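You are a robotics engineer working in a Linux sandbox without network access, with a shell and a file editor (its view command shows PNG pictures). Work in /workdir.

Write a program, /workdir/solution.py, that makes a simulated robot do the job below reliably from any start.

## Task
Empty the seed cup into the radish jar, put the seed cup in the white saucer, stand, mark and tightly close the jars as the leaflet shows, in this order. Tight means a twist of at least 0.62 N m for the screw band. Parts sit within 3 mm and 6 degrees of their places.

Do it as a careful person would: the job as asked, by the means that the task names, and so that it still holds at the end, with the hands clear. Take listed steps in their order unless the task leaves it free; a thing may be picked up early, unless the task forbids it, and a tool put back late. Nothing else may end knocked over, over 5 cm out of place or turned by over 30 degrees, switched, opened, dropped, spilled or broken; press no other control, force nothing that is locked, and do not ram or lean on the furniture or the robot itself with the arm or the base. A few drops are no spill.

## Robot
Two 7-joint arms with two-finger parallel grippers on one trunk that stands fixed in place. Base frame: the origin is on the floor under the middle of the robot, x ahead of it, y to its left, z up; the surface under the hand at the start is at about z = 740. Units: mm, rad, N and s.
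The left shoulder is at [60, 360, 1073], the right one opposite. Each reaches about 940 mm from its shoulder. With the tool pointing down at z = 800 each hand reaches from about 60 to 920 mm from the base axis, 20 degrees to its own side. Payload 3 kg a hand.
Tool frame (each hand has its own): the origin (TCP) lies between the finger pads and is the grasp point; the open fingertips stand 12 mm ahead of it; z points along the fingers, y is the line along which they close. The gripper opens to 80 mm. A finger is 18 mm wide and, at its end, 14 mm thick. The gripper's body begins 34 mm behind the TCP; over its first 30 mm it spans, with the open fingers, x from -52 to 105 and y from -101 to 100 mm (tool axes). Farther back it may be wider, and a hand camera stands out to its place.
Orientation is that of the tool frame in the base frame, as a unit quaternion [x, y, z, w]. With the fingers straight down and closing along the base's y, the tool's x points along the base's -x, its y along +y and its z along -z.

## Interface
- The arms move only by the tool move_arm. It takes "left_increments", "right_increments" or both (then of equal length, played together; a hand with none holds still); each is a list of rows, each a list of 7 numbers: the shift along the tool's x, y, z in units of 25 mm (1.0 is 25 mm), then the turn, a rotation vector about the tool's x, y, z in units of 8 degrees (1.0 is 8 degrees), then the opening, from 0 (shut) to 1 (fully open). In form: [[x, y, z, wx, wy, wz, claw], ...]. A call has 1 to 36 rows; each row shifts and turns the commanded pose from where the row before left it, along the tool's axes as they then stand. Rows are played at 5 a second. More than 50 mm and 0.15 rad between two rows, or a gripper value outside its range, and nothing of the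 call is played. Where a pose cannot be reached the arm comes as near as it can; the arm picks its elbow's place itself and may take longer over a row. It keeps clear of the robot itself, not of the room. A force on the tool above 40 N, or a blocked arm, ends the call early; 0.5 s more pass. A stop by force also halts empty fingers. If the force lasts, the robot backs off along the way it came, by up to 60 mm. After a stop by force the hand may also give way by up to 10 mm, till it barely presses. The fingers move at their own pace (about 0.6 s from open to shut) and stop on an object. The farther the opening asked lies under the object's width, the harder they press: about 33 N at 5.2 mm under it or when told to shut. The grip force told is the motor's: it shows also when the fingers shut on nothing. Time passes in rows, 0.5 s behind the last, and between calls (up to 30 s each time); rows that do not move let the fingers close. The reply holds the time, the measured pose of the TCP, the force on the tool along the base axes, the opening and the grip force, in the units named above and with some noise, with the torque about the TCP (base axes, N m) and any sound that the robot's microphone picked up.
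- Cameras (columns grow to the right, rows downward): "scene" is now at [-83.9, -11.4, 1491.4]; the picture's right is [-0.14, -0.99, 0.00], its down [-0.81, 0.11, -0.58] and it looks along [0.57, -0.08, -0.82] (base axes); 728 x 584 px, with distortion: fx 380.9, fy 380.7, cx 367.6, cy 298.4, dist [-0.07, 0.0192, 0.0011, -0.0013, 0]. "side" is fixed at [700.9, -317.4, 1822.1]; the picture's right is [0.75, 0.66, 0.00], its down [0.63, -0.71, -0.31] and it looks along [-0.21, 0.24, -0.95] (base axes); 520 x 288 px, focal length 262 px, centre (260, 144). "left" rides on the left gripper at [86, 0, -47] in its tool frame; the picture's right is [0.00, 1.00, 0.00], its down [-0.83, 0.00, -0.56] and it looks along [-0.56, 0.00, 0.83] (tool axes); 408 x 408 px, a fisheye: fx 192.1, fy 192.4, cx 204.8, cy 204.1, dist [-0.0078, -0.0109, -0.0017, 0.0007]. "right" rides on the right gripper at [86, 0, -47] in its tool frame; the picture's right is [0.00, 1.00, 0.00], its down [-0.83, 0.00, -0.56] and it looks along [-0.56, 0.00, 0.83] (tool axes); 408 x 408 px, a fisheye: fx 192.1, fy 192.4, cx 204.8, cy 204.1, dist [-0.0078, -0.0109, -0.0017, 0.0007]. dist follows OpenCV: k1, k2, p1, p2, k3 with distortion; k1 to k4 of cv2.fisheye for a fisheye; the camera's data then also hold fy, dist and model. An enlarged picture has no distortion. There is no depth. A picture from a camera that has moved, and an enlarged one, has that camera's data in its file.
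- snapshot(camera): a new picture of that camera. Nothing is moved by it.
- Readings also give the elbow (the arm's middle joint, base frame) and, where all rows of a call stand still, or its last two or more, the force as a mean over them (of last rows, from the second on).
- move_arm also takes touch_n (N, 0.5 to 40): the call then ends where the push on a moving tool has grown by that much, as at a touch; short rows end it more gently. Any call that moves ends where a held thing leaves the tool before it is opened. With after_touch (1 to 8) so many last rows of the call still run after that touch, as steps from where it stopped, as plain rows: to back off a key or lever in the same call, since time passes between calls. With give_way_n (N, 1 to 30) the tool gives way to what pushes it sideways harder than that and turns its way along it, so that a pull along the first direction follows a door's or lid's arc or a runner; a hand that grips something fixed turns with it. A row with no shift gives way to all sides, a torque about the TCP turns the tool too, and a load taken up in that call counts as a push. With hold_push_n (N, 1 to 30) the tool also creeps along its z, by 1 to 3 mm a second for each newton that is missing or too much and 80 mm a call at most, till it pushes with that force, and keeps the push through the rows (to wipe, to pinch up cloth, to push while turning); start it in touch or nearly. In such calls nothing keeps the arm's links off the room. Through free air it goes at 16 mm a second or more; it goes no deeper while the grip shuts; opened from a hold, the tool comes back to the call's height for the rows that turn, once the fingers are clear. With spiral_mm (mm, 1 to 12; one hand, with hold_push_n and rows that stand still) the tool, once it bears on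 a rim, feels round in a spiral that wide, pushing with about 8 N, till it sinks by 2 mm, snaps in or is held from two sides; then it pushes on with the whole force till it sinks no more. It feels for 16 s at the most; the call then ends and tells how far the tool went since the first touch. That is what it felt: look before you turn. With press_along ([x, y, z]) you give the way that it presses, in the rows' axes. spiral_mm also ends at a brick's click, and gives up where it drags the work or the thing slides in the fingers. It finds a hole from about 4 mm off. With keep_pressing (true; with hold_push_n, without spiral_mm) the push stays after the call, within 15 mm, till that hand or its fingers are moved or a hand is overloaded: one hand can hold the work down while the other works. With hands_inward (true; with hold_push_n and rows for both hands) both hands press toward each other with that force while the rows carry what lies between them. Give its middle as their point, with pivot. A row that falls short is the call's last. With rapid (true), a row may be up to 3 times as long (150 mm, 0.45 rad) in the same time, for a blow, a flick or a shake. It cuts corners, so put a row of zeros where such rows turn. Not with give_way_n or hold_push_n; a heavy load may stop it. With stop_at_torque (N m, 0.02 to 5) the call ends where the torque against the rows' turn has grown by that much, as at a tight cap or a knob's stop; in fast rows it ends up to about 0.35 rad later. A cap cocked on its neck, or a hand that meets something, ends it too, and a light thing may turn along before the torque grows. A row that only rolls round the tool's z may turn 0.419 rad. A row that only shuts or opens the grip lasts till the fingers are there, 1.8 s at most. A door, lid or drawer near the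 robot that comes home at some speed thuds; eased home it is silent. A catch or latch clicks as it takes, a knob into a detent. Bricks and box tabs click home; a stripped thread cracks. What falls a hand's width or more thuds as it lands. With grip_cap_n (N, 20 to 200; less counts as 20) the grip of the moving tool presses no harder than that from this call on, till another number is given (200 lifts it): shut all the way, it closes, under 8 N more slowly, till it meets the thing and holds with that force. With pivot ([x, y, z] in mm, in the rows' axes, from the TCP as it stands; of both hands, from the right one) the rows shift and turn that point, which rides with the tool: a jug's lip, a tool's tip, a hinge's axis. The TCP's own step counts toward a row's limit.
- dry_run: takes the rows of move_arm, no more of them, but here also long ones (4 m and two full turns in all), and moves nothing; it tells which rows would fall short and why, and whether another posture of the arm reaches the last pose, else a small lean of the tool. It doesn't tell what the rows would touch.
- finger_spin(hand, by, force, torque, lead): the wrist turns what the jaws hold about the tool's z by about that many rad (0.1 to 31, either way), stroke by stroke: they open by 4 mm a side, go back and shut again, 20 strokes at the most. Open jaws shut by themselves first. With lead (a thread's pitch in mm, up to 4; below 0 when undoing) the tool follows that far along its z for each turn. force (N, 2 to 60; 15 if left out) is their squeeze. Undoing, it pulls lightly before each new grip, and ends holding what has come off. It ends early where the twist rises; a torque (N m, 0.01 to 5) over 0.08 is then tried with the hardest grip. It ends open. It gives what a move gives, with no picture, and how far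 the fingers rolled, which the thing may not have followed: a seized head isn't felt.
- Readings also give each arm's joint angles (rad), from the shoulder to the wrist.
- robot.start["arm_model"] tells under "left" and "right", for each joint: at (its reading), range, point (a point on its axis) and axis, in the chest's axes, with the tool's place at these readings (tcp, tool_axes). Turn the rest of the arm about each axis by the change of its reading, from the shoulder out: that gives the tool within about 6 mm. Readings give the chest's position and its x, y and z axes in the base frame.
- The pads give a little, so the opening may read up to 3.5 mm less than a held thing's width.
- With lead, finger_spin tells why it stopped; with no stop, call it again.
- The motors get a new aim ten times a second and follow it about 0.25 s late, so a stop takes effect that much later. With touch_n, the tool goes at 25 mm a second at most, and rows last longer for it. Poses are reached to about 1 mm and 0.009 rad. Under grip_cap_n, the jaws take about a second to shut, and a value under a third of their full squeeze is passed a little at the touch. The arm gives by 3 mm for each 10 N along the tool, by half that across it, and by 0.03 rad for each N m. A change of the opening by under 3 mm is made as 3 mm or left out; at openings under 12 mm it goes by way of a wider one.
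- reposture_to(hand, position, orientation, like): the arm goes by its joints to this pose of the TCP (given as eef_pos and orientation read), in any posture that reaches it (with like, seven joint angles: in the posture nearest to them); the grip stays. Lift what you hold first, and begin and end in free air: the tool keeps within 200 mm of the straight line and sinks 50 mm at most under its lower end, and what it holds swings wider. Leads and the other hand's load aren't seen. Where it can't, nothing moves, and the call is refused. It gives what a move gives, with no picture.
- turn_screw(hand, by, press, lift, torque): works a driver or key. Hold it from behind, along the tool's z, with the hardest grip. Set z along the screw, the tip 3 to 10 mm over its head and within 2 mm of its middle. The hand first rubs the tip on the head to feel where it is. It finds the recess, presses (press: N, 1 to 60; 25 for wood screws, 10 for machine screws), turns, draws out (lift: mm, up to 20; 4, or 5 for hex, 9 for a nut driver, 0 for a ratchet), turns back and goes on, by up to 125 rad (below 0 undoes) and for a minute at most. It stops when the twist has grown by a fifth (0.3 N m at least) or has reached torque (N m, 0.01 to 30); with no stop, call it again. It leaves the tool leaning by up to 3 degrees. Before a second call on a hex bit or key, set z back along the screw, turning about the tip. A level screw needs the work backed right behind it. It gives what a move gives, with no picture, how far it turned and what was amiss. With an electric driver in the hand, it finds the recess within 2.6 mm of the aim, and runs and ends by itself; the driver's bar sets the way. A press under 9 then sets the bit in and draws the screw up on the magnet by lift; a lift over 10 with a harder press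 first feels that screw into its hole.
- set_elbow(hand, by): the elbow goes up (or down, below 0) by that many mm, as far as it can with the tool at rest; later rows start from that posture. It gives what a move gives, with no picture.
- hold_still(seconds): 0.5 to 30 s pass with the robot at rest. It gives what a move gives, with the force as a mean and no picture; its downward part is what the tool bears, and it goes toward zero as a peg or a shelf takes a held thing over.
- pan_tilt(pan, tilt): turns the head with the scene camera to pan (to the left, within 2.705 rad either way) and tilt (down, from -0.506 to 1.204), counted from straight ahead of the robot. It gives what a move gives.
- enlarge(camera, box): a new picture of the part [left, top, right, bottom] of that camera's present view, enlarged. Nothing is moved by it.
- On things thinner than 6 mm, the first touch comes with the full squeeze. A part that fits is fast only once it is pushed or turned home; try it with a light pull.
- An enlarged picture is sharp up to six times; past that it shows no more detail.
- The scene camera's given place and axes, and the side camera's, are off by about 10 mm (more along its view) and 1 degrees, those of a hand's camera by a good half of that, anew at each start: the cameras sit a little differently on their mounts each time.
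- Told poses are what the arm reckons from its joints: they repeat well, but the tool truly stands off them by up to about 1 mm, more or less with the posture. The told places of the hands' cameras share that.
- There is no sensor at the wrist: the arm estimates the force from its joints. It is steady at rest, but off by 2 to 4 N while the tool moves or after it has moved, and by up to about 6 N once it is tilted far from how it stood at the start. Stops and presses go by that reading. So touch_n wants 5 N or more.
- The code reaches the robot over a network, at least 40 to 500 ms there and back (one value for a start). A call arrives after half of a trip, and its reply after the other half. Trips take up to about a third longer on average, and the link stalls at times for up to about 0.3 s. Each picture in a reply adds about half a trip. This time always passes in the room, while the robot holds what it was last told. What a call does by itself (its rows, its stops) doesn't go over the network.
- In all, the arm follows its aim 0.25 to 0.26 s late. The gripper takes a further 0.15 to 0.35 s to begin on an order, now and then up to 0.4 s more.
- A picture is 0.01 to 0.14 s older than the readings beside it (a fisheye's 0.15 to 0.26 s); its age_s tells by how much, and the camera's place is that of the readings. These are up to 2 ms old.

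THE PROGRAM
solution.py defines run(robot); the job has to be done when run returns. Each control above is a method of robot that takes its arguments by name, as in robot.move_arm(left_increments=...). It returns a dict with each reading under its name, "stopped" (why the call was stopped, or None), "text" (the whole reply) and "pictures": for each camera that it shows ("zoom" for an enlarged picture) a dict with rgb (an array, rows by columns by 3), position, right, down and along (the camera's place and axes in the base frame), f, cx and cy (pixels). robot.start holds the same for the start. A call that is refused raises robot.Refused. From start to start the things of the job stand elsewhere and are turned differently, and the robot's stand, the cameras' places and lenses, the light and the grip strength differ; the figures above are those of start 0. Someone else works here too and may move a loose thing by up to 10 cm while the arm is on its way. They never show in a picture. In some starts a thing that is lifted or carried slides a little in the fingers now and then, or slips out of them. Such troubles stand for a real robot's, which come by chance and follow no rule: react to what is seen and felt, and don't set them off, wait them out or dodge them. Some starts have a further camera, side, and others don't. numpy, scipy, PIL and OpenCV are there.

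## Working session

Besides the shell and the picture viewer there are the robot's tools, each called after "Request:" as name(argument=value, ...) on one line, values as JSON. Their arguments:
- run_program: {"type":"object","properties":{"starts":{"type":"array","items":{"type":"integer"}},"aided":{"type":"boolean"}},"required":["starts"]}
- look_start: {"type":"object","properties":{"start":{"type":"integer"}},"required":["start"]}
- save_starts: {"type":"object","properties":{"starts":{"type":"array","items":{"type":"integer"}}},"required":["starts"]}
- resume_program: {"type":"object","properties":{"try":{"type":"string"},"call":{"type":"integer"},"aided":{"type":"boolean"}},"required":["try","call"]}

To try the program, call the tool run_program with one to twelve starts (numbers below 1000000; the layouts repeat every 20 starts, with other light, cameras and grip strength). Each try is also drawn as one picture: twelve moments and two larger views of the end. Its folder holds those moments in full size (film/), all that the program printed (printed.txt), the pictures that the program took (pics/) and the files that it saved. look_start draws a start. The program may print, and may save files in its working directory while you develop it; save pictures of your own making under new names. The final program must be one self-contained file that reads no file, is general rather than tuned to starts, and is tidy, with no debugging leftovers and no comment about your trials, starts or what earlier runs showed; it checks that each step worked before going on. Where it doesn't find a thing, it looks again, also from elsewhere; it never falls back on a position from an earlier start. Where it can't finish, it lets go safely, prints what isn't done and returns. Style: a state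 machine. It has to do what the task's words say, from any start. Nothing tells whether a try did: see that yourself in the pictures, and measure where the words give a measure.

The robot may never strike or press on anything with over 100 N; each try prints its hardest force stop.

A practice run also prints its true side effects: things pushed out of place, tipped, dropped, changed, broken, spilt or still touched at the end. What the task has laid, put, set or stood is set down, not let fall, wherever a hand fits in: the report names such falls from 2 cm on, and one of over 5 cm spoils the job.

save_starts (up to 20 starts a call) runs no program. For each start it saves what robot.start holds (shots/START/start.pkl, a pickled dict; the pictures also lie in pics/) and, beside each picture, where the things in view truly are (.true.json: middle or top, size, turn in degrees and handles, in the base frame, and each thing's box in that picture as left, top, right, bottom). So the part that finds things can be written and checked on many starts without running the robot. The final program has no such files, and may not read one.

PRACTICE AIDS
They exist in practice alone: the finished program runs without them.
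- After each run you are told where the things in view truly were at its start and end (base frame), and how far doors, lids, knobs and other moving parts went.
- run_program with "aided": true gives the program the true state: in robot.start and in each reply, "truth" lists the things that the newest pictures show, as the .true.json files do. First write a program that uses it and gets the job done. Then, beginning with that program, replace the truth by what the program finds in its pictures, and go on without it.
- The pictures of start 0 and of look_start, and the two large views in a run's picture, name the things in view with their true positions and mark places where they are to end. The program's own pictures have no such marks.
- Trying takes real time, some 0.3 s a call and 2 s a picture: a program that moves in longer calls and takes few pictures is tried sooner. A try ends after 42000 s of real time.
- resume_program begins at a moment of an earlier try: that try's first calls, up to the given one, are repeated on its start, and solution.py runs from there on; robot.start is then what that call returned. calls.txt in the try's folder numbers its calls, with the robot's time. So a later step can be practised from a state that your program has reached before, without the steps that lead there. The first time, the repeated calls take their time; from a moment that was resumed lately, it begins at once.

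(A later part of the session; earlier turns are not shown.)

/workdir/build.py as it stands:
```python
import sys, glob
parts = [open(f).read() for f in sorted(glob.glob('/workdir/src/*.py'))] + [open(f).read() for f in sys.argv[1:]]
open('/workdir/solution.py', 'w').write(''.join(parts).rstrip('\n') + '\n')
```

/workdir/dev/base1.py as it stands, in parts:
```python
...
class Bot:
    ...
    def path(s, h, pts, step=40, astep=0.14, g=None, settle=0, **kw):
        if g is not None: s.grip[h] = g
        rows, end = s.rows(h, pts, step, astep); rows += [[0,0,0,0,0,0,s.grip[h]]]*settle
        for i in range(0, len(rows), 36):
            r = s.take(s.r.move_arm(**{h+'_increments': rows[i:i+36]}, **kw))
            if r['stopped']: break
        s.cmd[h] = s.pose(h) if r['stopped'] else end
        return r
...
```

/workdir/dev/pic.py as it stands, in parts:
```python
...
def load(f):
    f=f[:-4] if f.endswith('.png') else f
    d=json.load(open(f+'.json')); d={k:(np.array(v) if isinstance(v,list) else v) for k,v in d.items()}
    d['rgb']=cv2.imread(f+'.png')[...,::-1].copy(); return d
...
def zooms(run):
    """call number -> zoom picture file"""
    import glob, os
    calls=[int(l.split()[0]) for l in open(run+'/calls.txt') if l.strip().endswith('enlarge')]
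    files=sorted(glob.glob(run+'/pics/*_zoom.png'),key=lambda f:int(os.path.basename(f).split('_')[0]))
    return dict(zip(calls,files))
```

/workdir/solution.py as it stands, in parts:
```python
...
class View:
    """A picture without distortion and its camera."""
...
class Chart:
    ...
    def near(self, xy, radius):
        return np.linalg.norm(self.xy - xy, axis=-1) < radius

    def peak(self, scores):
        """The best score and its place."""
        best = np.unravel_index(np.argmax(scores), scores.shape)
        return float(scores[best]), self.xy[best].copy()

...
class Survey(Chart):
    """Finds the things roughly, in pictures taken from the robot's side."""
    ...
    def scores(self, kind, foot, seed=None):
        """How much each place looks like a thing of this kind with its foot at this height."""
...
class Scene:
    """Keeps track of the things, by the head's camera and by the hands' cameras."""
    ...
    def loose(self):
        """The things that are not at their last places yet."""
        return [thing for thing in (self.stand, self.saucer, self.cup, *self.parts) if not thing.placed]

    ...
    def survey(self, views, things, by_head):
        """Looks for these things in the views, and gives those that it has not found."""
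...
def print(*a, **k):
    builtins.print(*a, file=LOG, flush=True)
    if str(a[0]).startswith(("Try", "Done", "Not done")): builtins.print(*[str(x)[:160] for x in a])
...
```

Request:
run_program(starts=[104,105,106,107,108,109,110,111,112,113,114,115])

```text
start 104: the program ran to its end; ended at 1325 s after 890 calls; force stops 0; side effects: none; picture: runs/049_start104/film.png
truly, at the start (base frame, mm): seed cup middle [639.0, 268.0, 763.0], turned 134.0 degrees; radish jar middle [741.0, 322.0, 798.0], turned 65.0 degrees; cup saucer top [575.0, 400.0, 750.0], turned -90.0 degrees; wooden jar stand middle [620.0, 47.0, 757.0], turned 154.0 degrees; radish marker middle [731.0, -348.0, 770.0], turned -94.0 degrees; sprouting screen middle [544.0, -166.0, 752.0], turned -94.0 degrees; mung jar middle [755.0, 447.0, 798.0], turned -153.0 degrees; mung marker middle [743.0, -189.0, 770.0], turned -94.0 degrees; sprouting screen middle [538.0, -254.0, 752.0], turned -94.0 degrees; lentil jar middle [552.0, 286.0, 798.0], turned 27.0 degrees; lentil marker middle [737.0, -269.0, 770.0], turned -94.0 degrees; sprouting screen middle [514.0, -337.0, 752.0], turned 176.0 degrees; screw band middle [683.0, -162.0, 756.0], turned -154.0 degrees; screw band middle [644.0, -251.0, 756.0], turned -3.0 degrees; screw band middle [626.0, -349.0, 756.0], turned 86.0 degrees; white saucer middle [575.0, 400.0, 753.0], turned -90.0 degrees
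truly, at the end (base frame, mm): seed cup middle [577.0, 400.0, 767.0], turned -76.0 degrees; radish jar middle [639.0, 129.0, 804.0], turned 41.0 degrees; cup saucer top [575.0, 400.0, 750.0], turned -90.0 degrees; wooden jar stand middle [624.0, 44.0, 757.0], turned -90.0 degrees; radish marker middle [583.0, 131.0, 776.0], turned -90.0 degrees; sprouting screen middle [640.0, 44.0, 857.0], turned 64.0 degrees; mung jar middle [639.0, 43.0, 804.0], turned -9.0 degrees; mung marker middle [582.0, 45.0, 776.0], turned -90.0 degrees; sprouting screen middle [639.0, 129.0, 857.0], turned 167.0 degrees; lentil jar middle [639.0, -43.0, 804.0], turned 83.0 degrees; lentil marker middle [582.0, -41.0, 776.0], turned -90.0 degrees; sprouting screen middle [639.0, -43.0, 857.0], turned -86.0 degrees; screw band middle [639.0, 129.0, 856.0], turned -4.0 degrees; screw band middle [639.0, -43.0, 856.0], turned -161.0 degrees; screw band middle [639.0, 43.0, 856.0], turned -116.0 degrees; white saucer middle [575.0, 400.0, 753.0], turned -90.0 degrees
Done.

start 105: the program ran to its end; ended at 1291 s after 810 calls; force stops 0; side effects: none; picture: runs/049_start105/film.png
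truly, at the start (base frame, mm): seed cup middle [574.0, 101.0, 757.0], turned 46.0 degrees; radish jar middle [632.0, 296.0, 798.0], turned -164.0 degrees; cup saucer top [520.0, 307.0, 750.0], turned -90.0 degrees; wooden jar stand middle [556.0, -97.0, 757.0], turned -180.0 degrees; radish marker middle [669.0, -452.0, 770.0], turned -102.0 degrees; sprouting screen middle [494.0, -247.0, 752.0], turned -161.0 degrees; mung jar middle [717.0, 396.0, 798.0], turned 120.0 degrees; mung marker middle [702.0, -295.0, 770.0], turned -102.0 degrees; sprouting screen middle [490.0, -332.0, 752.0], turned -102.0 degrees; lentil jar middle [647.0, 211.0, 798.0], turned -11.0 degrees; lentil marker middle [686.0, -374.0, 770.0], turned -102.0 degrees; sprouting screen middle [472.0, -418.0, 752.0], turned -102.0 degrees; screw band middle [615.0, -258.0, 756.0], turned 95.0 degrees; screw band middle [615.0, -347.0, 756.0], turned -171.0 degrees; screw band middle [565.0, -438.0, 756.0], turned 78.0 degrees; jar board middle [595.0, 295.0, 745.0], turned -90.0 degrees
truly, at the end (base frame, mm): seed cup middle [518.0, 306.0, 767.0], turned -14.0 degrees; radish jar middle [639.0, 41.0, 804.0], turned -36.0 degrees; cup saucer top [520.0, 307.0, 750.0], turned -90.0 degrees; wooden jar stand middle [625.0, -44.0, 757.0], turned -90.0 degrees; radish marker middle [583.0, 42.0, 776.0], turned 89.0 degrees; sprouting screen middle [640.0, -44.0, 857.0], turned 56.0 degrees; mung jar middle [639.0, -44.0, 804.0], turned -28.0 degrees; mung marker middle [583.0, -44.0, 776.0], turned -90.0 degrees; sprouting screen middle [639.0, 40.0, 857.0], turned -51.0 degrees; lentil jar middle [638.0, -129.0, 804.0], turned 83.0 degrees; lentil marker middle [583.0, -130.0, 776.0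], turned -90.0 degrees; sprouting screen middle [638.0, -129.0, 857.0], turned 7.0 degrees; screw band middle [639.0, 41.0, 856.0], turned -90.0 degrees; screw band middle [638.0, -129.0, 856.0], turned 42.0 degrees; screw band middle [639.0, -44.0, 856.0], turned -63.0 degrees; white saucer middle [520.0, 307.0, 753.0], turned -90.0 degrees
Trying to put a screen on the mung jar: no screen is seen where it was
Done.

start 106: the program ran to its end; ended at 1436 s after 770 calls; force stops 0; side effects: none; picture: runs/049_start106/film.png
truly, at the start (base frame, mm): seed cup middle [529.0, 53.0, 757.0], turned 48.0 degrees; radish jar middle [579.0, 263.0, 798.0], turned -119.0 degrees; cup saucer top [584.0, 360.0, 750.0], turned -99.0 degrees; wooden jar stand middle [683.0, -16.0, 757.0], turned -93.0 degrees; radish marker middle [745.0, -395.0, 770.0], turned -90.0 degrees; sprouting screen middle [545.0, -227.0, 752.0], turned -90.0 degrees; mung jar middle [721.0, 320.0, 798.0], turned -152.0 degrees; mung marker middle [745.0, -235.0, 770.0], turned -90.0 degrees; sprouting screen middle [545.0, -315.0, 752.0], turned -90.0 degrees; lentil jar middle [681.0, 208.0, 798.0], turned 41.0 degrees; lentil marker middle [745.0, -315.0, 770.0], turned -90.0 degrees; sprouting screen middle [545.0, -403.0, 752.0], turned -90.0 degrees; screw band middle [625.0, -226.0, 756.0], turned -41.0 degrees; screw band middle [691.0, -325.0, 756.0], turned -82.0 degrees; screw band middle [688.0, -413.0, 756.0], turned 134.0 degrees
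truly, at the end (base frame, mm): seed cup middle [584.0, 359.0, 767.0], turned -101.0 degrees; radish jar middle [647.0, 71.0, 804.0], turned 21.0 degrees; cup saucer top [584.0, 360.0, 750.0], turned -99.0 degrees; wooden jar stand middle [655.0, -15.0, 757.0], turned -75.0 degrees; radish marker middle [593.0, 57.0, 776.0], turned -74.0 degrees; sprouting screen middle [647.0, 70.0, 857.0], turned 110.0 degrees; mung jar middle [669.0, -12.0, 804.0], turned -92.0 degrees; mung marker middle [615.0, -26.0, 776.0], turned -75.0 degrees; sprouting screen middle [692.0, -96.0, 857.0], turned -20.0 degrees; lentil jar middle [692.0, -96.0, 804.0], turned 99.0 degrees; lentil marker middle [637.0, -109.0, 776.0], turned -75.0 degrees; sprouting screen middle [669.0, -13.0, 857.0], turned 15.0 degrees; screw band middle [647.0, 71.0, 856.0], turned 131.0 degrees; screw band middle [669.0, -12.0, 856.0], turned -41.0 degrees; screw band middle [692.0, -96.0, 856.0], turned 132.0 degrees; white saucer middle [584.0, 360.0, 753.0], turned -99.0 degrees
Trying to stand the mung jar: something is in the way of the fingers at the mung jar
Done.

start 107: the program ran to its end; ended at 1377 s after 760 calls; force stops 0; side effects: none; picture: runs/049_start107/film.png
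truly, at the start (base frame, mm): seed cup middle [585.0, 193.0, 763.0], turned 42.0 degrees; radish jar middle [634.0, 290.0, 798.0], turned 161.0 degrees; cup saucer top [525.0, 350.0, 750.0], turned -90.0 degrees; wooden jar stand middle [601.0, -6.0, 757.0], turned 50.0 degrees; radish marker middle [691.0, -420.0, 770.0], turned -88.0 degrees; sprouting screen middle [467.0, -274.0, 752.0], turned -153.0 degrees; mung jar middle [665.0, 383.0, 798.0], turned -90.0 degrees; mung marker middle [685.0, -261.0, 770.0], turned -88.0 degrees; sprouting screen middle [488.0, -348.0, 752.0], turned -88.0 degrees; lentil jar middle [684.0, 200.0, 798.0], turned 100.0 degrees; lentil marker middle [688.0, -340.0, 770.0], turned -88.0 degrees; sprouting screen middle [476.0, -422.0, 752.0], turned 148.0 degrees; screw band middle [625.0, -264.0, 756.0], turned -147.0 degrees; screw band middle [583.0, -345.0, 756.0], turned 92.0 degrees; screw band middle [603.0, -434.0, 756.0], turned -174.0 degrees; jar board middle [595.0, 295.0, 745.0], turned -90.0 degrees
truly, at the end (base frame, mm): seed cup middle [525.0, 349.0, 767.0], turned 57.0 degrees; radish jar middle [509.0, 15.0, 804.0], turned -130.0 degrees; cup saucer top [525.0, 350.0, 750.0], turned -90.0 degrees; wooden jar stand middle [596.0, 0.0, 757.0], turned 0.0 degrees; radish marker middle [510.0, -43.0, 776.0], turned 0.0 degrees; sprouting screen middle [680.0, 14.0, 857.0], turned -61.0 degrees; mung jar middle [596.0, 13.0, 804.0], turned 38.0 degrees; mung marker middle [596.0, -43.0, 776.0], turned -180.0 degrees; sprouting screen middle [510.0, 15.0, 857.0], turned -21.0 degrees; lentil jar middle [681.0, 13.0, 804.0], turned 166.0 degrees; lentil marker middle [682.0, -43.0, 776.0], turned 180.0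 degrees; sprouting screen middle [597.0, 13.0, 857.0], turned -128.0 degrees; screw band middle [681.0, 13.0, 856.0], turned -73.0 degrees; screw band middle [509.0, 15.0, 856.0], turned -123.0 degrees; screw band middle [596.0, 13.0, 856.0], turned -78.0 degrees; white saucer middle [525.0, 350.0, 753.0], turned -90.0 degrees
Done.

start 108: the program ran to its end; ended at 916 s after 419 calls; force stops 0; side effects: none; picture: runs/049_start108/film.png
truly, at the start (base frame, mm): seed cup middle [590.0, 159.0, 757.0], turned -172.0 degrees; radish jar middle [820.0, 350.0, 798.0], turned -89.0 degrees; cup saucer top [665.0, 380.0, 750.0], turned -179.0 degrees; wooden jar stand middle [794.0, 59.0, 757.0], turned 6.0 degrees; radish marker middle [834.0, -377.0, 770.0], turned -96.0 degrees; sprouting screen middle [631.0, -204.0, 752.0], turned -129.0 degrees; mung jar middle [775.0, 451.0, 798.0], turned 56.0 degrees; mung marker middle [849.0, -218.0, 770.0], turned -96.0 degrees; sprouting screen middle [642.0, -278.0, 752.0], turned -96.0 degrees; lentil jar middle [600.0, 65.0, 792.0], turned 80.0 degrees; lentil marker middle [841.0, -298.0, 770.0], turned -96.0 degrees; sprouting screen middle [634.0, -366.0, 752.0], turned -96.0 degrees; screw band middle [767.0, -199.0, 756.0], turned 156.0 degrees; screw band middle [737.0, -287.0, 756.0], turned 84.0 degrees; screw band middle [728.0, -375.0, 756.0], turned 84.0 degrees; band board middle [742.0, -288.0, 754.0], turned -96.0 degrees
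truly, at the end (base frame, mm): seed cup middle [665.0, 381.0, 767.0], turned -172.0 degrees; radish jar middle [720.0, 300.0, 798.0], turned -89.0 degrees; cup saucer top [665.0, 380.0, 750.0], turned -179.0 degrees; wooden jar stand middle [794.0, 59.0, 757.0], turned 6.0 degrees; radish marker middle [834.0, -377.0, 770.0], turned -96.0 degrees; sprouting screen middle [631.0, -204.0, 752.0], turned -129.0 degrees; mung jar middle [775.0, 451.0, 798.0], turned 56.0 degrees; mung marker middle [849.0, -218.0, 770.0], turned -96.0 degrees; sprouting screen middle [642.0, -278.0, 752.0], turned -96.0 degrees; lentil jar middle [600.0, 65.0, 792.0], turned 80.0 degrees; lentil marker middle [841.0, -298.0, 770.0], turned -96.0 degrees; sprouting screen middle [634.0, -366.0, 752.0], turned -96.0 degrees; screw band middle [767.0, -199.0, 756.0], turned 156.0 degrees; screw band middle [737.0, -287.0, 756.0], turned 84.0 degrees; screw band middle [728.0, -375.0, 756.0], turned 84.0 degrees; white saucer middle [665.0, 380.0, 753.0], turned -179.0 degrees
Trying to empty the seed cup into the radish jar: the left hand was stopped in row 17 (left hand): the force on the tool changed by as much as was asked; the co
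Trying to empty the seed cup into the radish jar: the left hand was stopped in row 16 (left hand): the force on the tool changed by as much as was asked; the co
Trying to bring the stand within reach: no jar is seen where it was
Trying to recover: there is no way to stand the lentil jar up
Trying to bring the stand within reach: no jar is seen where it was
Trying to recover: there is no way to stand the lentil jar up
Trying to recover: there is no way to stand the lentil jar up
Trying to recover: there is no way to stand the lentil jar up
Trying to bring the stand within reach: no jar is seen where it was
Trying to bring the stand within reach: no jar is seen where it was
Trying to recover: there is no way to stand the lentil jar up
Trying to recover: there is no way to stand the lentil jar up
Trying to bring the stand within reach: no jar is seen where it was
Trying to recover: there is no way to stand the lentil jar up
Trying to bring the stand within reach: no jar is seen where it was
Trying to recover: there is no way to stand the lentil jar up
Not done: bring the stand within reach; stand the radish jar; stand the mung jar; stand the lentil jar; put a screen on the radish jar; put a screen on the mung

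start 109: the program ran to its end; ended at 1498 s after 984 calls; force stops 0; side effects: none; picture: runs/049_start109/film.png
truly, at the start (base frame, mm): seed cup middle [539.0, 325.0, 763.0], turned 166.0 degrees; radish jar middle [497.0, 77.0, 792.0], turned -26.0 degrees; cup saucer top [561.0, 436.0, 750.0], turned -85.0 degrees; wooden jar stand middle [676.0, 48.0, 757.0], turned 95.0 degrees; radish marker middle [695.0, -345.0, 770.0], turned -90.0 degrees; sprouting screen middle [495.0, -177.0, 752.0], turned -90.0 degrees; mung jar middle [717.0, 435.0, 799.0], turned 67.0 degrees; mung marker middle [695.0, -185.0, 770.0], turned -90.0 degrees; sprouting screen middle [495.0, -265.0, 752.0], turned -90.0 degrees; lentil jar middle [654.0, 326.0, 798.0], turned 74.0 degrees; lentil marker middle [695.0, -265.0, 770.0], turned -90.0 degrees; sprouting screen middle [524.0, -343.0, 752.0], turned -94.0 degrees; screw band middle [590.0, -177.0, 756.0], turned 90.0 degrees; screw band middle [650.0, -263.0, 756.0], turned 175.0 degrees; screw band middle [645.0, -366.0, 756.0], turned 15.0 degrees
truly, at the end (base frame, mm): seed cup middle [561.0, 435.0, 767.0], turned 136.0 degrees; radish jar middle [619.0, 114.0, 804.0], turned -146.0 degrees; cup saucer top [561.0, 436.0, 750.0], turned -85.0 degrees; wooden jar stand middle [670.0, 45.0, 757.0], turned -45.0 degrees; radish marker middle [580.0, 76.0, 776.0], turned 135.0 degrees; sprouting screen middle [742.0, -6.0, 857.0], turned -100.0 degrees; mung jar middle [681.0, 54.0, 804.0], turned -140.0 degrees; mung marker middle [641.0, 14.0, 776.0], turned -45.0 degrees; sprouting screen middle [681.0, 54.0, 857.0], turned 106.0 degrees; lentil jar middle [742.0, -6.0, 804.0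], turned -83.0 degrees; lentil marker middle [701.0, -46.0, 776.0], turned -44.0 degrees; sprouting screen middle [619.0, 115.0, 857.0], turned -142.0 degrees; screw band middle [619.0, 114.0, 856.0], turned -11.0 degrees; screw band middle [681.0, 54.0, 856.0], turned -49.0 degrees; screw band middle [742.0, -6.0, 856.0], turned -66.0 degrees; white saucer middle [561.0, 436.0, 753.0], turned -85.0 degrees
Done.

start 110: the program ran to its end; ended at 1371 s after 797 calls; force stops 0; side effects: none; picture: runs/049_start110/film.png
truly, at the start (base frame, mm): seed cup middle [655.0, 190.0, 763.0], turned 57.0 degrees; radish jar middle [779.0, 292.0, 798.0], turned -89.0 degrees; cup saucer top [672.0, 319.0, 750.0], turned 105.0 degrees; wooden jar stand middle [709.0, -9.0, 757.0], turned -64.0 degrees; radish marker middle [795.0, -395.0, 770.0], turned -90.0 degrees; sprouting screen middle [595.0, -227.0, 752.0], turned -90.0 degrees; mung jar middle [778.0, 380.0, 798.0], turned -89.0 degrees; mung marker middle [795.0, -235.0, 770.0], turned -90.0 degrees; sprouting screen middle [595.0, -315.0, 752.0], turned -90.0 degrees; lentil jar middle [781.0, 204.0, 798.0], turned -89.0 degrees; lentil marker middle [795.0, -315.0, 770.0], turned -90.0 degrees; sprouting screen middle [606.0, -393.0, 752.0], turned 8.0 degrees; screw band middle [690.0, -227.0, 756.0], turned 90.0 degrees; screw band middle [722.0, -312.0, 756.0], turned -65.0 degrees; screw band middle [690.0, -403.0, 756.0], turned 90.0 degrees
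truly, at the end (base frame, mm): seed cup middle [671.0, 318.0, 767.0], turned 147.0 degrees; radish jar middle [699.0, 88.0, 804.0], turned 173.0 degrees; cup saucer top [672.0, 319.0, 750.0], turned 105.0 degrees; wooden jar stand middle [686.0, 1.0, 757.0], turned -90.0 degrees; radish marker middle [644.0, 87.0, 776.0], turned -90.0 degrees; sprouting screen middle [698.0, 88.0, 857.0], turned -112.0 degrees; mung jar middle [699.0, 0.0, 804.0], turned 105.0 degrees; mung marker middle [644.0, 1.0, 776.0], turned -90.0 degrees; sprouting screen middle [699.0, 0.0, 857.0], turned 46.0 degrees; lentil jar middle [702.0, -86.0, 804.0], turned 30.0 degrees; lentil marker middle [645.0, -86.0, 776.0], turned -90.0 degrees; sprouting screen middle [702.0, -86.0, 857.0], turned 124.0 degrees; screw band middle [699.0, 0.0, 856.0], turned -71.0 degrees; screw band middle [702.0, -86.0, 856.0], turned 147.0 degrees; screw band middle [699.0, 88.0, 856.0], turned 12.0 degrees; white saucer middle [672.0, 319.0, 753.0], turned 105.0 degrees
Trying to put a band on the mung jar: no band is seen where it was
Done.

start 111: the program ran to its end; ended at 1445 s after 769 calls; force stops 0; side effects: none; picture: runs/049_start111/film.png
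truly, at the start (base frame, mm): seed cup middle [549.0, 269.0, 763.0], turned 14.0 degrees; radish jar middle [666.0, 298.0, 798.0], turned -88.0 degrees; cup saucer top [530.0, 388.0, 751.0], turned 94.0 degrees; wooden jar stand middle [643.0, -5.0, 757.0], turned -106.0 degrees; radish marker middle [690.0, -385.0, 770.0], turned -90.0 degrees; sprouting screen middle [490.0, -217.0, 752.0], turned -90.0 degrees; mung jar middle [634.0, 392.0, 798.0], turned 149.0 degrees; mung marker middle [690.0, -225.0, 770.0], turned -90.0 degrees; sprouting screen middle [490.0, -305.0, 752.0], turned -90.0 degrees; lentil jar middle [628.0, 220.0, 798.0], turned 171.0 degrees; lentil marker middle [690.0, -305.0, 770.0], turned -90.0 degrees; sprouting screen middle [490.0, -393.0, 752.0], turned -90.0 degrees; screw band middle [626.0, -221.0, 756.0], turned 96.0 degrees; screw band middle [585.0, -305.0, 756.0], turned 90.0 degrees; screw band middle [585.0, -393.0, 756.0], turned 90.0 degrees; band board middle [590.0, -305.0, 754.0], turned -90.0 degrees
truly, at the end (base frame, mm): seed cup middle [529.0, 388.0, 768.0], turned 60.0 degrees; radish jar middle [654.0, 102.0, 804.0], turned 66.0 degrees; cup saucer top [530.0, 387.0, 750.0], turned 94.0 degrees; wooden jar stand middle [641.0, 15.0, 757.0], turned -90.0 degrees; radish marker middle [598.0, 101.0, 776.0], turned 90.0 degrees; sprouting screen middle [653.0, -70.0, 857.0], turned 13.0 degrees; mung jar middle [655.0, 16.0, 804.0], turned -52.0 degrees; mung marker middle [598.0, 15.0, 776.0], turned -89.0 degrees; sprouting screen middle [654.0, 102.0, 857.0], turned 160.0 degrees; lentil jar middle [654.0, -71.0, 804.0], turned -66.0 degrees; lentil marker middle [598.0, -71.0, 776.0], turned -90.0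 degrees; sprouting screen middle [655.0, 16.0, 857.0], turned 60.0 degrees; screw band middle [655.0, 16.0, 856.0], turned 160.0 degrees; screw band middle [654.0, 102.0, 856.0], turned -123.0 degrees; screw band middle [654.0, -71.0, 856.0], turned -131.0 degrees; white saucer middle [530.0, 387.0, 754.0], turned 94.0 degrees
Trying to bring the stand within reach: the left fingers are 0 mm apart, not on the stand
Done.

start 112: the program ran to its end; ended at 1277 s after 776 calls; force stops 0; side effects: none; picture: runs/049_start112/film.png
truly, at the start (base frame, mm): seed cup middle [523.0, 266.0, 763.0], turned -142.0 degrees; radish jar middle [697.0, 255.0, 798.0], turned -13.0 degrees; cup saucer top [518.0, 399.0, 750.0], turned 171.0 degrees; wooden jar stand middle [614.0, 45.0, 757.0], turned -85.0 degrees; radish marker middle [698.0, -329.0, 770.0], turned -87.0 degrees; sprouting screen middle [467.0, -187.0, 752.0], turned 55.0 degrees; mung jar middle [635.0, 454.0, 799.0], turned 175.0 degrees; mung marker middle [689.0, -170.0, 770.0], turned -87.0 degrees; sprouting screen middle [494.0, -260.0, 752.0], turned -87.0 degrees; lentil jar middle [465.0, 109.0, 792.0], turned 61.0 degrees; lentil marker middle [694.0, -249.0, 770.0], turned -87.0 degrees; sprouting screen middle [497.0, -328.0, 752.0], turned 112.0 degrees; screw band middle [589.0, -153.0, 756.0], turned -131.0 degrees; screw band middle [635.0, -245.0, 756.0], turned -10.0 degrees; screw band middle [593.0, -343.0, 756.0], turned 93.0 degrees; band board middle [594.0, -255.0, 754.0], turned -87.0 degrees
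truly, at the end (base frame, mm): seed cup middle [518.0, 398.0, 767.0], turned 143.0 degrees; radish jar middle [625.0, 147.0, 804.0], turned -21.0 degrees; cup saucer top [518.0, 399.0, 750.0], turned 171.0 degrees; wooden jar stand middle [611.0, 60.0, 757.0], turned -90.0 degrees; radish marker middle [569.0, 145.0, 776.0], turned 90.0 degrees; sprouting screen middle [626.0, -26.0, 857.0], turned 117.0 degrees; mung jar middle [625.0, 59.0, 804.0], turned -62.0 degrees; mung marker middle [570.0, 60.0, 776.0], turned -90.0 degrees; sprouting screen middle [624.0, 147.0, 857.0], turned -96.0 degrees; lentil jar middle [626.0, -26.0, 804.0], turned 124.0 degrees; lentil marker middle [570.0, -27.0, 776.0], turned -90.0 degrees; sprouting screen middle [625.0, 60.0, 857.0], turned -96.0 degrees; screw band middle [625.0, 147.0, 856.0], turned -102.0 degrees; screw band middle [626.0, -26.0, 856.0], turned -149.0 degrees; screw band middle [625.0, 59.0, 856.0], turned -99.0 degrees; white saucer middle [518.0, 399.0, 753.0], turned 171.0 degrees
Done.

start 113: the program ran to its end; ended at 1140 s after 726 calls; force stops 0; side effects: none; picture: runs/049_start113/film.png
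truly, at the start (base frame, mm): seed cup middle [674.0, 258.0, 763.0], turned -2.0 degrees; radish jar middle [718.0, 181.0, 792.0], turned -42.0 degrees; cup saucer top [681.0, 377.0, 750.0], turned -104.0 degrees; wooden jar stand middle [776.0, 0.0, 757.0], turned 153.0 degrees; radish marker middle [853.0, -363.0, 770.0], turned -87.0 degrees; sprouting screen middle [615.0, -184.0, 752.0], turned -7.0 degrees; mung jar middle [801.0, 367.0, 798.0], turned -38.0 degrees; mung marker middle [846.0, -203.0, 770.0], turned -87.0 degrees; sprouting screen middle [623.0, -276.0, 752.0], turned -28.0 degrees; lentil jar middle [815.0, 257.0, 798.0], turned -90.0 degrees; lentil marker middle [850.0, -283.0, 770.0], turned -87.0 degrees; sprouting screen middle [632.0, -388.0, 752.0], turned -120.0 degrees; screw band middle [789.0, -191.0, 756.0], turned -128.0 degrees; screw band middle [798.0, -297.0, 756.0], turned -176.0 degrees; screw band middle [749.0, -376.0, 756.0], turned 93.0 degrees
truly, at the end (base frame, mm): seed cup middle [681.0, 378.0, 767.0], turned 59.0 degrees; radish jar middle [700.0, 87.0, 804.0], turned 132.0 degrees; cup saucer top [681.0, 377.0, 750.0], turned -104.0 degrees; wooden jar stand middle [685.0, 0.0, 757.0], turned -90.0 degrees; radish marker middle [644.0, 86.0, 776.0], turned -90.0 degrees; sprouting screen middle [699.0, -86.0, 857.0], turned 104.0 degrees; mung jar middle [699.0, 1.0, 804.0], turned 63.0 degrees; mung marker middle [644.0, 1.0, 776.0], turned -90.0 degrees; sprouting screen middle [701.0, 87.0, 857.0], turned -79.0 degrees; lentil jar middle [699.0, -86.0, 804.0], turned 7.0 degrees; lentil marker middle [644.0, -86.0, 776.0], turned -90.0 degrees; sprouting screen middle [700.0, 1.0, 857.0], turned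 23.0 degrees; screw band middle [699.0, 1.0, 856.0], turned -67.0 degrees; screw band middle [699.0, -86.0, 856.0], turned -138.0 degrees; screw band middle [700.0, 87.0, 856.0], turned -78.0 degrees; white saucer middle [681.0, 377.0, 753.0], turned -104.0 degrees
Done.

start 114: the program ran to its end; ended at 1240 s after 783 calls; force stops 0; side effects: none; picture: runs/049_start114/film.png
truly, at the start (base frame, mm): seed cup middle [607.0, 176.0, 757.0], turned 173.0 degrees; radish jar middle [736.0, 349.0, 798.0], turned 83.0 degrees; cup saucer top [617.0, 401.0, 750.0], turned 99.0 degrees; wooden jar stand middle [613.0, 60.0, 757.0], turned -8.0 degrees; radish marker middle [741.0, -345.0, 770.0], turned -93.0 degrees; sprouting screen middle [537.0, -181.0, 752.0], turned 115.0 degrees; mung jar middle [715.0, 433.0, 798.0], turned -90.0 degrees; mung marker middle [748.0, -185.0, 770.0], turned -93.0 degrees; sprouting screen middle [545.0, -256.0, 752.0], turned -93.0 degrees; lentil jar middle [540.0, 263.0, 798.0], turned 60.0 degrees; lentil marker middle [745.0, -265.0, 770.0], turned -93.0 degrees; sprouting screen middle [541.0, -344.0, 752.0], turned -93.0 degrees; screw band middle [637.0, -181.0, 756.0], turned 177.0 degrees; screw band middle [638.0, -273.0, 756.0], turned 62.0 degrees; screw band middle [679.0, -362.0, 756.0], turned -162.0 degrees; jar board middle [645.0, 345.0, 745.0], turned -90.0 degrees
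truly, at the end (base frame, mm): seed cup middle [617.0, 402.0, 767.0], turned -98.0 degrees; radish jar middle [529.0, 84.0, 804.0], turned 134.0 degrees; cup saucer top [617.0, 401.0, 750.0], turned 99.0 degrees; wooden jar stand middle [613.0, 60.0, 757.0], turned -8.0 degrees; radish marker middle [522.0, 29.0, 776.0], turned -9.0 degrees; sprouting screen middle [701.0, 62.0, 857.0], turned -34.0 degrees; mung jar middle [615.0, 73.0, 804.0], turned 75.0 degrees; mung marker middle [607.0, 17.0, 776.0], turned -9.0 degrees; sprouting screen middle [616.0, 72.0, 857.0], turned 103.0 degrees; lentil jar middle [701.0, 62.0, 804.0], turned -92.0 degrees; lentil marker middle [693.0, 6.0, 776.0], turned -9.0 degrees; sprouting screen middle [528.0, 84.0, 857.0], turned 4.0 degrees; screw band middle [529.0, 84.0, 856.0], turned -94.0 degrees; screw band middle [615.0, 73.0, 856.0], turned -11.0 degrees; screw band middle [701.0, 62.0, 856.0], turned -19.0 degrees; white saucer middle [617.0, 401.0, 753.0], turned 99.0 degrees
Done.

start 115: the program ran to its end; ended at 1456 s after 775 calls; force stops 0; side effects: none; picture: runs/049_start115/film.png
truly, at the start (base frame, mm): seed cup middle [462.0, 130.0, 757.0], turned -146.0 degrees; radish jar middle [676.0, 299.0, 798.0], turned 0.0 degrees; cup saucer top [518.0, 339.0, 750.0], turned -172.0 degrees; wooden jar stand middle [552.0, -12.0, 757.0], turned -2.0 degrees; radish marker middle [687.0, -412.0, 770.0], turned -93.0 degrees; sprouting screen middle [487.0, -254.0, 752.0], turned -65.0 degrees; mung jar middle [697.0, 394.0, 798.0], turned -113.0 degrees; mung marker middle [694.0, -252.0, 770.0], turned -93.0 degrees; sprouting screen middle [491.0, -323.0, 752.0], turned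 -93.0 degrees; lentil jar middle [629.0, 215.0, 798.0], turned -16.0 degrees; lentil marker middle [690.0, -332.0, 770.0], turned -93.0 degrees; sprouting screen middle [471.0, -427.0, 752.0], turned -2.0 degrees; screw band middle [590.0, -239.0, 756.0], turned 87.0 degrees; screw band middle [602.0, -344.0, 756.0], turned -178.0 degrees; screw band middle [581.0, -415.0, 756.0], turned 87.0 degrees
truly, at the end (base frame, mm): seed cup middle [518.0, 339.0, 767.0], turned 17.0 degrees; radish jar middle [466.0, 5.0, 804.0], turned 81.0 degrees; cup saucer top [519.0, 339.0, 750.0], turned -172.0 degrees; wooden jar stand middle [553.0, -12.0, 757.0], turned -2.0 degrees; radish marker middle [465.0, -51.0, 776.0], turned 178.0 degrees; sprouting screen middle [640.0, -1.0, 857.0], turned 2.0 degrees; mung jar middle [553.0, 1.0, 804.0], turned -9.0 degrees; mung marker middle [551.0, -54.0, 776.0], turned -2.0 degrees; sprouting screen middle [466.0, 5.0, 857.0], turned -12.0 degrees; lentil jar middle [640.0, -1.0, 804.0], turned 52.0 degrees; lentil marker middle [637.0, -57.0, 776.0], turned 178.0 degrees; sprouting screen middle [554.0, 1.0, 857.0], turned 88.0 degrees; screw band middle [466.0, 5.0, 856.0], turned -170.0 degrees; screw band middle [640.0, -1.0, 856.0], turned -9.0 degrees; screw band middle [553.0, 1.0, 856.0], turned -169.0 degrees; white saucer middle [519.0, 339.0, 753.0], turned -172.0 degrees
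Trying to put the seed cup in the saucer: the cup is not in the middle of the saucer
Trying to stand the mung jar: no jar is seen where it was
Done.
```

```bash
cd /workdir; cut -c1-190 runs/049_start108/log.txt | head -80
```

```text
[0 0s] find the things
[7 7s] set up the left camera
[19 39s]   mount [2.96, 2.55, 0.2, -0.63, 0.16, 0.24]
[19 39s] empty the seed cup into the radish jar
[22 48s]   sight jar h 195 aside 1 score 0.92 [820.1 350.5] moved [-8.3 -4.1] dz -1.6 err None tilt None
[25 51s]   sight jar h 195 aside 1 score 0.94 [820.1 350.4] moved [-0.1 -0.1] dz -0.5 err None tilt None
[31 57s]   sight label h 98 aside 84 score 0.76 [820.9 350.9] moved [0.8 0.6] dz 0.4 err None tilt None
[41 78s]    landed [ 0.3 -0.5 -0.6] 
[46 83s]   sight jar h 195 aside 2 score 0.93 [720.1 300.1] moved [0.1 0.1] dz -1.9 err None tilt None
[49 86s]   sight cup h 196 aside 0 score 0.94 [589.8 160.3] moved [3.3 1.9] dz -0.3 err None tilt None
Trying to empty the seed cup into the radish jar: the left hand was stopped in row 17 (left hand): the force on the tool changed by as much as was asked; the commanded pose now lies on the r
[60 121s] empty the seed cup into the radish jar
[63 138s]   sight jar h 197 aside 3 score 0.94 [720.1 300.3] moved [0.1 0.2] dz -1.6 err None tilt None
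[66 141s]   sight cup h 195 aside 2 score 0.93 [590.  160.1] moved [ 0.3 -0.2] dz -0.3 err None tilt None
Trying to empty the seed cup into the radish jar: the left hand was stopped in row 16 (left hand): the force on the tool changed by as much as was asked; the commanded pose now lies on the r
[77 172s] empty the seed cup into the radish jar
[80 189s]   sight jar h 195 aside 0 score 0.94 [720.  300.4] moved [-0.1  0.1] dz -1.1 err None tilt None
[83 192s]   sight cup h 195 aside 1 score 0.93 [589.7 160.3] moved [-0.3  0.2] dz -0.6 err None tilt None
[92 224s]   sight cup h 117 aside 18 score 0.90 [589.8 160.2] moved [ 0.1 -0. ] dz -0.1 err None tilt None
[100 245s]   sight jar h 130 aside 14 score 0.54 [720.4 300.4] moved [0.4 0.1] dz -3.2 err None tilt None
[101 245s]   sight cup h 85 aside 18 score 0.86 [692.6 287.5] moved [0.8 1.8] dz -0.6 err None tilt None
[108 273s]   seed left 0.0
[108 273s] put the seed cup in the saucer
[111 277s]   sight saucer h 203 aside 2 score 0.91 [664.6 380.6] moved [0.1 0.3] dz -0.5 err None tilt None
[118 295s]   sight saucer h 129 aside 18 score 0.68 [664.  380.4] moved [-0.6 -0.2] dz -0.4 err None tilt None
[119 300s]    landed [-0.5  0.3  0.3] 
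[124 306s]   sight cup h 195 aside 2 score 0.92 [664.6 381.1] moved [0.  0.5] dz -0.9 err None tilt None
[125 306s]   sight saucer h 218 aside 2 score 0.90 [664.5 380.4] moved [-0.1 -0.7] dz 0.2 err None tilt None
[125 306s] set up the right camera
[137 323s]   mount [2.18, 4.68, 5.3, 0.08, -0.23, -0.15]
[137 323s] bring the stand within reach
[149 358s]   sight jar h 194 aside 1 score 0.78 [705.6  65.1] moved [ 1.  -3.3] dz -36.4 err None tilt None
Trying to bring the stand within reach: no jar is seen where it was
[157 379s]   sight jar h 194 aside 1 score 0.38 [687.4  67.4] moved [14.3  2.7] dz -6.7 err None tilt None
[169 396s]   sight lying jar h 194 aside 1 score 0.32 [697.9  22.8] moved [ 0.3 -1.6] dz -6.5 err None tilt None
Trying to recover: there is no way to stand the lentil jar up
[178 418s]   sight jar h 197 aside 1 score 0.87 [599.6  65.7] moved [-2.6  2.4] dz 2.5 err None tilt None
[178 418s] bring the stand within reach
[188 445s]   sight jar h 194 aside 3 score 0.76 [704.9  64.9] moved [ 2.7 -1.9] dz -36.0 err None tilt None
Trying to bring the stand within reach: no jar is seen where it was
[196 464s]   sight jar h 195 aside 3 score 0.38 [695.5  56.9] moved [-8.8 12. ] dz 15.1 err None tilt None
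[211 485s]   sight lying jar h 194 aside 2 score 0.32 [697.6  22.6] moved [ 0.3 -2.2] dz -6.9 err None tilt None
Trying to recover: there is no way to stand the lentil jar up
[220 507s]   sight jar h 196 aside 1 score 0.37 [684.2  59.5] moved [ 3.6 12.4] dz 7.4 err None tilt None
[235 526s]   sight lying jar h 197 aside 1 score 0.32 [697.9  22.6] moved [ 0.6 -2.2] dz -6.3 err None tilt None
Trying to recover: there is no way to stand the lentil jar up
[244 550s]   sight jar h 195 aside 2 score 0.38 [678.2  65.5] moved [11.6  2.3] dz 7.0 err None tilt None
[256 566s]   sight lying jar h 196 aside 2 score 0.32 [697.2  22.5] moved [-0.1 -2.3] dz -8.2 err None tilt None
Trying to recover: there is no way to stand the lentil jar up
[264 588s]   sight jar h 196 aside 3 score 0.89 [599.2  66. ] moved [-2.2  1.9] dz 2.0 err None tilt None
[264 588s] bring the stand within reach
[274 616s]   sight jar h 193 aside 2 score 0.77 [704.1  65.7] moved [ 8.2 -3.5] dz -36.1 err None tilt None
Trying to bring the stand within reach: no jar is seen where it was
[282 635s]   sight jar h 194 aside 2 score 0.86 [599.8  65.9] moved [-3.1  1.5] dz 1.9 err None tilt None
[282 635s] bring the stand within reach
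[292 663s]   sight jar h 194 aside 1 score 0.78 [704.9  64.8] moved [ 3.3 -2.5] dz -36.0 err None tilt None
Trying to bring the stand within reach: no jar is seen where it was
[300 682s]   sight jar h 195 aside 3 score 0.37 [686.3  68. ] moved [14.5  2.3] dz -7.6 err None tilt None
[315 701s]   sight lying jar h 194 aside 2 score 0.32 [697.3  22.7] moved [-0.3 -1.5] dz -8.1 err None tilt None
Trying to recover: there is no way to stand the lentil jar up
[323 722s]   sight jar h 196 aside 3 score 0.37 [683.3  57.9] moved [ 3.4 12.3] dz 9.0 err None tilt None
[335 736s]   sight lying jar h 195 aside 2 score 0.32 [696.9  22.7] moved [-0.7 -1.4] dz -8.1 err None tilt None
Trying to recover: there is no way to stand the lentil jar up
[344 758s]   sight jar h 195 aside 0 score 0.90 [599.2  66. ] moved [-1.1  1.2] dz 1.8 err None tilt None
[344 758s] bring the stand within reach
[354 784s]   sight jar h 193 aside 1 score 0.76 [704.1  64.2] moved [8.5 2.7] dz -36.0 err None tilt None
Trying to bring the stand within reach: no jar is seen where it was
[362 804s]   sight jar h 194 aside 1 score 0.37 [687.1  68.4] moved [15.4  2.6] dz -7.7 err None tilt None
[377 823s]   sight lying jar h 194 aside 2 score 0.32 [698.1  23. ] moved [ 0.6 -2.3] dz -6.8 err None tilt None
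Trying to recover: there is no way to stand the lentil jar up
[385 845s]   sight jar h 194 aside 2 score 0.90 [599.5  66.2] moved [-0.7  1.3] dz 1.6 err None tilt None
[385 845s] bring the stand within reach
[395 872s]   sight jar h 196 aside 2 score 0.76 [703.7  64.3] moved [8.2 2.8] dz -35.8 err None tilt None
Trying to bring the stand within reach: no jar is seen where it was
[403 892s]   sight jar h 196 aside 1 score 0.37 [684.7  67.7] moved [19.1  3.7] dz -7.9 err None tilt None
[415 909s]   sight lying jar h 196 aside 2 score 0.33 [696.7  22.7] moved [-0.8 -1.7] dz -8.0 err None tilt None
Trying to recover: there is no way to stand the lentil jar up
Not done: bring the stand within reach; stand the radish jar; stand the mung jar; stand the lentil jar; put a screen on the radish jar; put a screen on the mung jar; put a screen on the lent
[419 916s] end
```

```bash
cd /workdir; ls runs/049_start108/pics | head -30; cat dev/pic.py; ls dev
```

```text
000_left.json
000_left.png
000_right.json
000_right.png
000_scene.json
000_scene.png
000_side.json
000_side.png
006_scene.json
006_scene.png
007_zoom.json
007_zoom.png
008_zoom.json
008_zoom.png
012_zoom.json
012_zoom.png
015_zoom.json
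015_zoom.png
019_zoom.json
019_zoom.png
022_zoom.json
022_zoom.png
026_zoom.json
026_zoom.png
029_zoom.json
029_zoom.png
036_zoom.json
036_zoom.png
055_zoom.json
055_zoom.png
import json, numpy as np, cv2
np.set_printoptions(precision=2, suppress=True, linewidth=200)
def load(f):
    f=f[:-4] if f.endswith('.png') else f
    d=json.load(open(f+'.json')); d={k:(np.array(v) if isinstance(v,list) else v) for k,v in d.items()}
    d['rgb']=cv2.imread(f+'.png')[...,::-1].copy(); return d
def ray(p,u,v):
    return p['along']+p['right']*(u-p['cx'])/p['f']+p['down']*(v-p['cy'])/p['f']
def onz(p,u,v,z):
    r=ray(p,u,v); return p['position']+r*(z-p['position'][2])/r[2]
def proj(p,X):
    d=np.asarray(X,float)-p['position']; z=d@p['along']
    return np.stack([p['cx']+p['f']*(d@p['right'])/z,p['cy']+p['f']*(d@p['down'])/z],-1)
def zooms(run):
    """call number -> zoom picture file"""
    import glob, os
    calls=[int(l.split()[0]) for l in open(run+'/calls.txt') if l.strip().endswith('enlarge')]
    files=sorted(glob.glob(run+'/pics/*_zoom.png'),key=lambda f:int(os.path.basename(f).split('_')[0]))
    return dict(zip(calls,files))
bands.py
base0.py
base1.py
e1.py
e10.py
e11.py
e12.py
e13.py
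e14.py
e15.py
e16.py
e2.py
e3.py
e4.py
e5.py
e6.py
e6head.py
e7.py
e8.py
e9.py
edit.py
fake.py
ff.sh
kin.py
lay.pkl
layouts.py
log.py
mklay.py
pic.py
res.py
t1.py
t2.py
t3.py
t4.py
t5.py
t6.py
t7.py
t8.py
views.py
```

```bash
cd /workdir; python3 build.py; cat > dev/t9.py <<'E'
import sys; sys.path.insert(0,'/workdir/dev'); sys.path.insert(0,'/workdir')
from solution import *
from pic import load, zooms
run='/workdir/runs/049_start108'
z=zooms(run); ks=sorted(z); print(ks[:20])
class R: pass
for a,b in ((ks[0],ks[1]),):
    views=[View(load(z[a])),View(load(z[b]))]
    sc=Scene(None); miss=sc.survey(views, sc.fixtures+sc.loose(), True)
    print([(str(t),t.xy.round().tolist(),float(t.foot)) for t in sc.known if t.kind in('jar','stand','cup')], miss)
    ch=Survey(views); print(ch.table)
    for foot in (740,746,752,774):
        s=ch.scores('jar',foot,'lentil'); print(foot,[ (round(ch.peak(s*ch.near(np.array(p),25))[0],2)) for p in ((610,68),(712,68))])
im=load(z[ks[0]])['rgb']; cv2.imwrite('/workdir/pics/a.png',im[...,::-1]); print(im.shape)
E
python3 dev/t9.py
```

```text
[6, 7, 10, 13, 16, 19, 22, 25, 31, 46, 49, 52, 53, 59, 60, 63, 66, 68, 69, 76]
[('stand', [790.0, 68.0], 740.0), ('cup', [586.0, 168.0], 740.0), ('radish jar', [826.0, 364.0], 746.0), ('mung jar', [782.0, 464.0], 746.0), ('lentil jar', [598.0, 72.0], 740.0)] []
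[-0.    0.13  4.74]
740 [0.94, 0.94]
746 [0.91, 0.97]
752 [0.98, 0.92]
774 [0.16, 0.68]
(581, 728, 3)
```

View /workdir/pics/a.png

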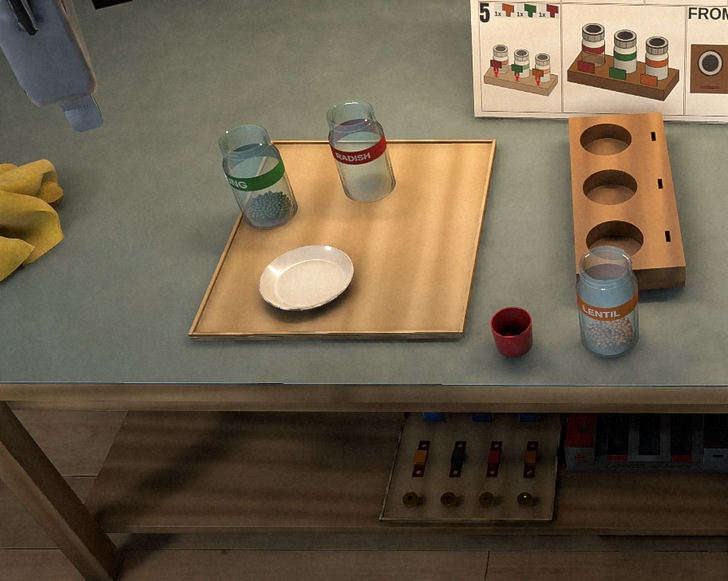

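Request:
save_starts(starts=[200,201,202,203,204,205,206,207,208,209,210,211,212,213,214,215,216,217,218,219])

```text
shots/200: start.pkl, pics/000_scene.true.json, pics/000_right.true.json, pics/000_left.true.json, pics/000_side.true.json
shots/201: start.pkl, pics/000_scene.true.json, pics/000_right.true.json, pics/000_left.true.json, pics/000_side.true.json
shots/202: start.pkl, pics/000_scene.true.json, pics/000_right.true.json, pics/000_left.true.json, pics/000_side.true.json
shots/203: start.pkl, pics/000_scene.true.json, pics/000_right.true.json, pics/000_left.true.json, pics/000_side.true.json
shots/204: start.pkl, pics/000_scene.true.json, pics/000_right.true.json, pics/000_left.true.json, pics/000_side.true.json
shots/205: start.pkl, pics/000_scene.true.json, pics/000_right.true.json, pics/000_left.true.json, pics/000_side.true.json
shots/206: start.pkl, pics/000_scene.true.json, pics/000_right.true.json, pics/000_left.true.json, pics/000_side.true.json
shots/207: start.pkl, pics/000_scene.true.json, pics/000_right.true.json, pics/000_left.true.json, pics/000_side.true.json
shots/208: start.pkl, pics/000_scene.true.json, pics/000_right.true.json, pics/000_left.true.json, pics/000_side.true.json
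shots/209: start.pkl, pics/000_scene.true.json, pics/000_right.true.json, pics/000_left.true.json, pics/000_side.true.json
shots/210: start.pkl, pics/000_scene.true.json, pics/000_right.true.json, pics/000_left.true.json, pics/000_side.true.json
shots/211: start.pkl, pics/000_scene.true.json, pics/000_right.true.json, pics/000_left.true.json, pics/000_side.true.json
shots/212: start.pkl, pics/000_scene.true.json, pics/000_right.true.json, pics/000_left.true.json, pics/000_side.true.json
shots/213: start.pkl, pics/000_scene.true.json, pics/000_right.true.json, pics/000_left.true.json, pics/000_side.true.json
shots/214: start.pkl, pics/000_scene.true.json, pics/000_right.true.json, pics/000_left.true.json, pics/000_side.true.json
shots/215: start.pkl, pics/000_scene.true.json, pics/000_right.true.json, pics/000_left.true.json, pics/000_side.true.json
shots/216: start.pkl, pics/000_scene.true.json, pics/000_right.true.json, pics/000_left.true.json, pics/000_side.true.json
shots/217: start.pkl, pics/000_scene.true.json, pics/000_right.true.json, pics/000_left.true.json, pics/000_side.true.json
shots/218: start.pkl, pics/000_scene.true.json, pics/000_right.true.json, pics/000_left.true.json, pics/000_side.true.json
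shots/219: start.pkl, pics/000_scene.true.json, pics/000_right.true.json, pics/000_left.true.json, pics/000_side.true.json
```

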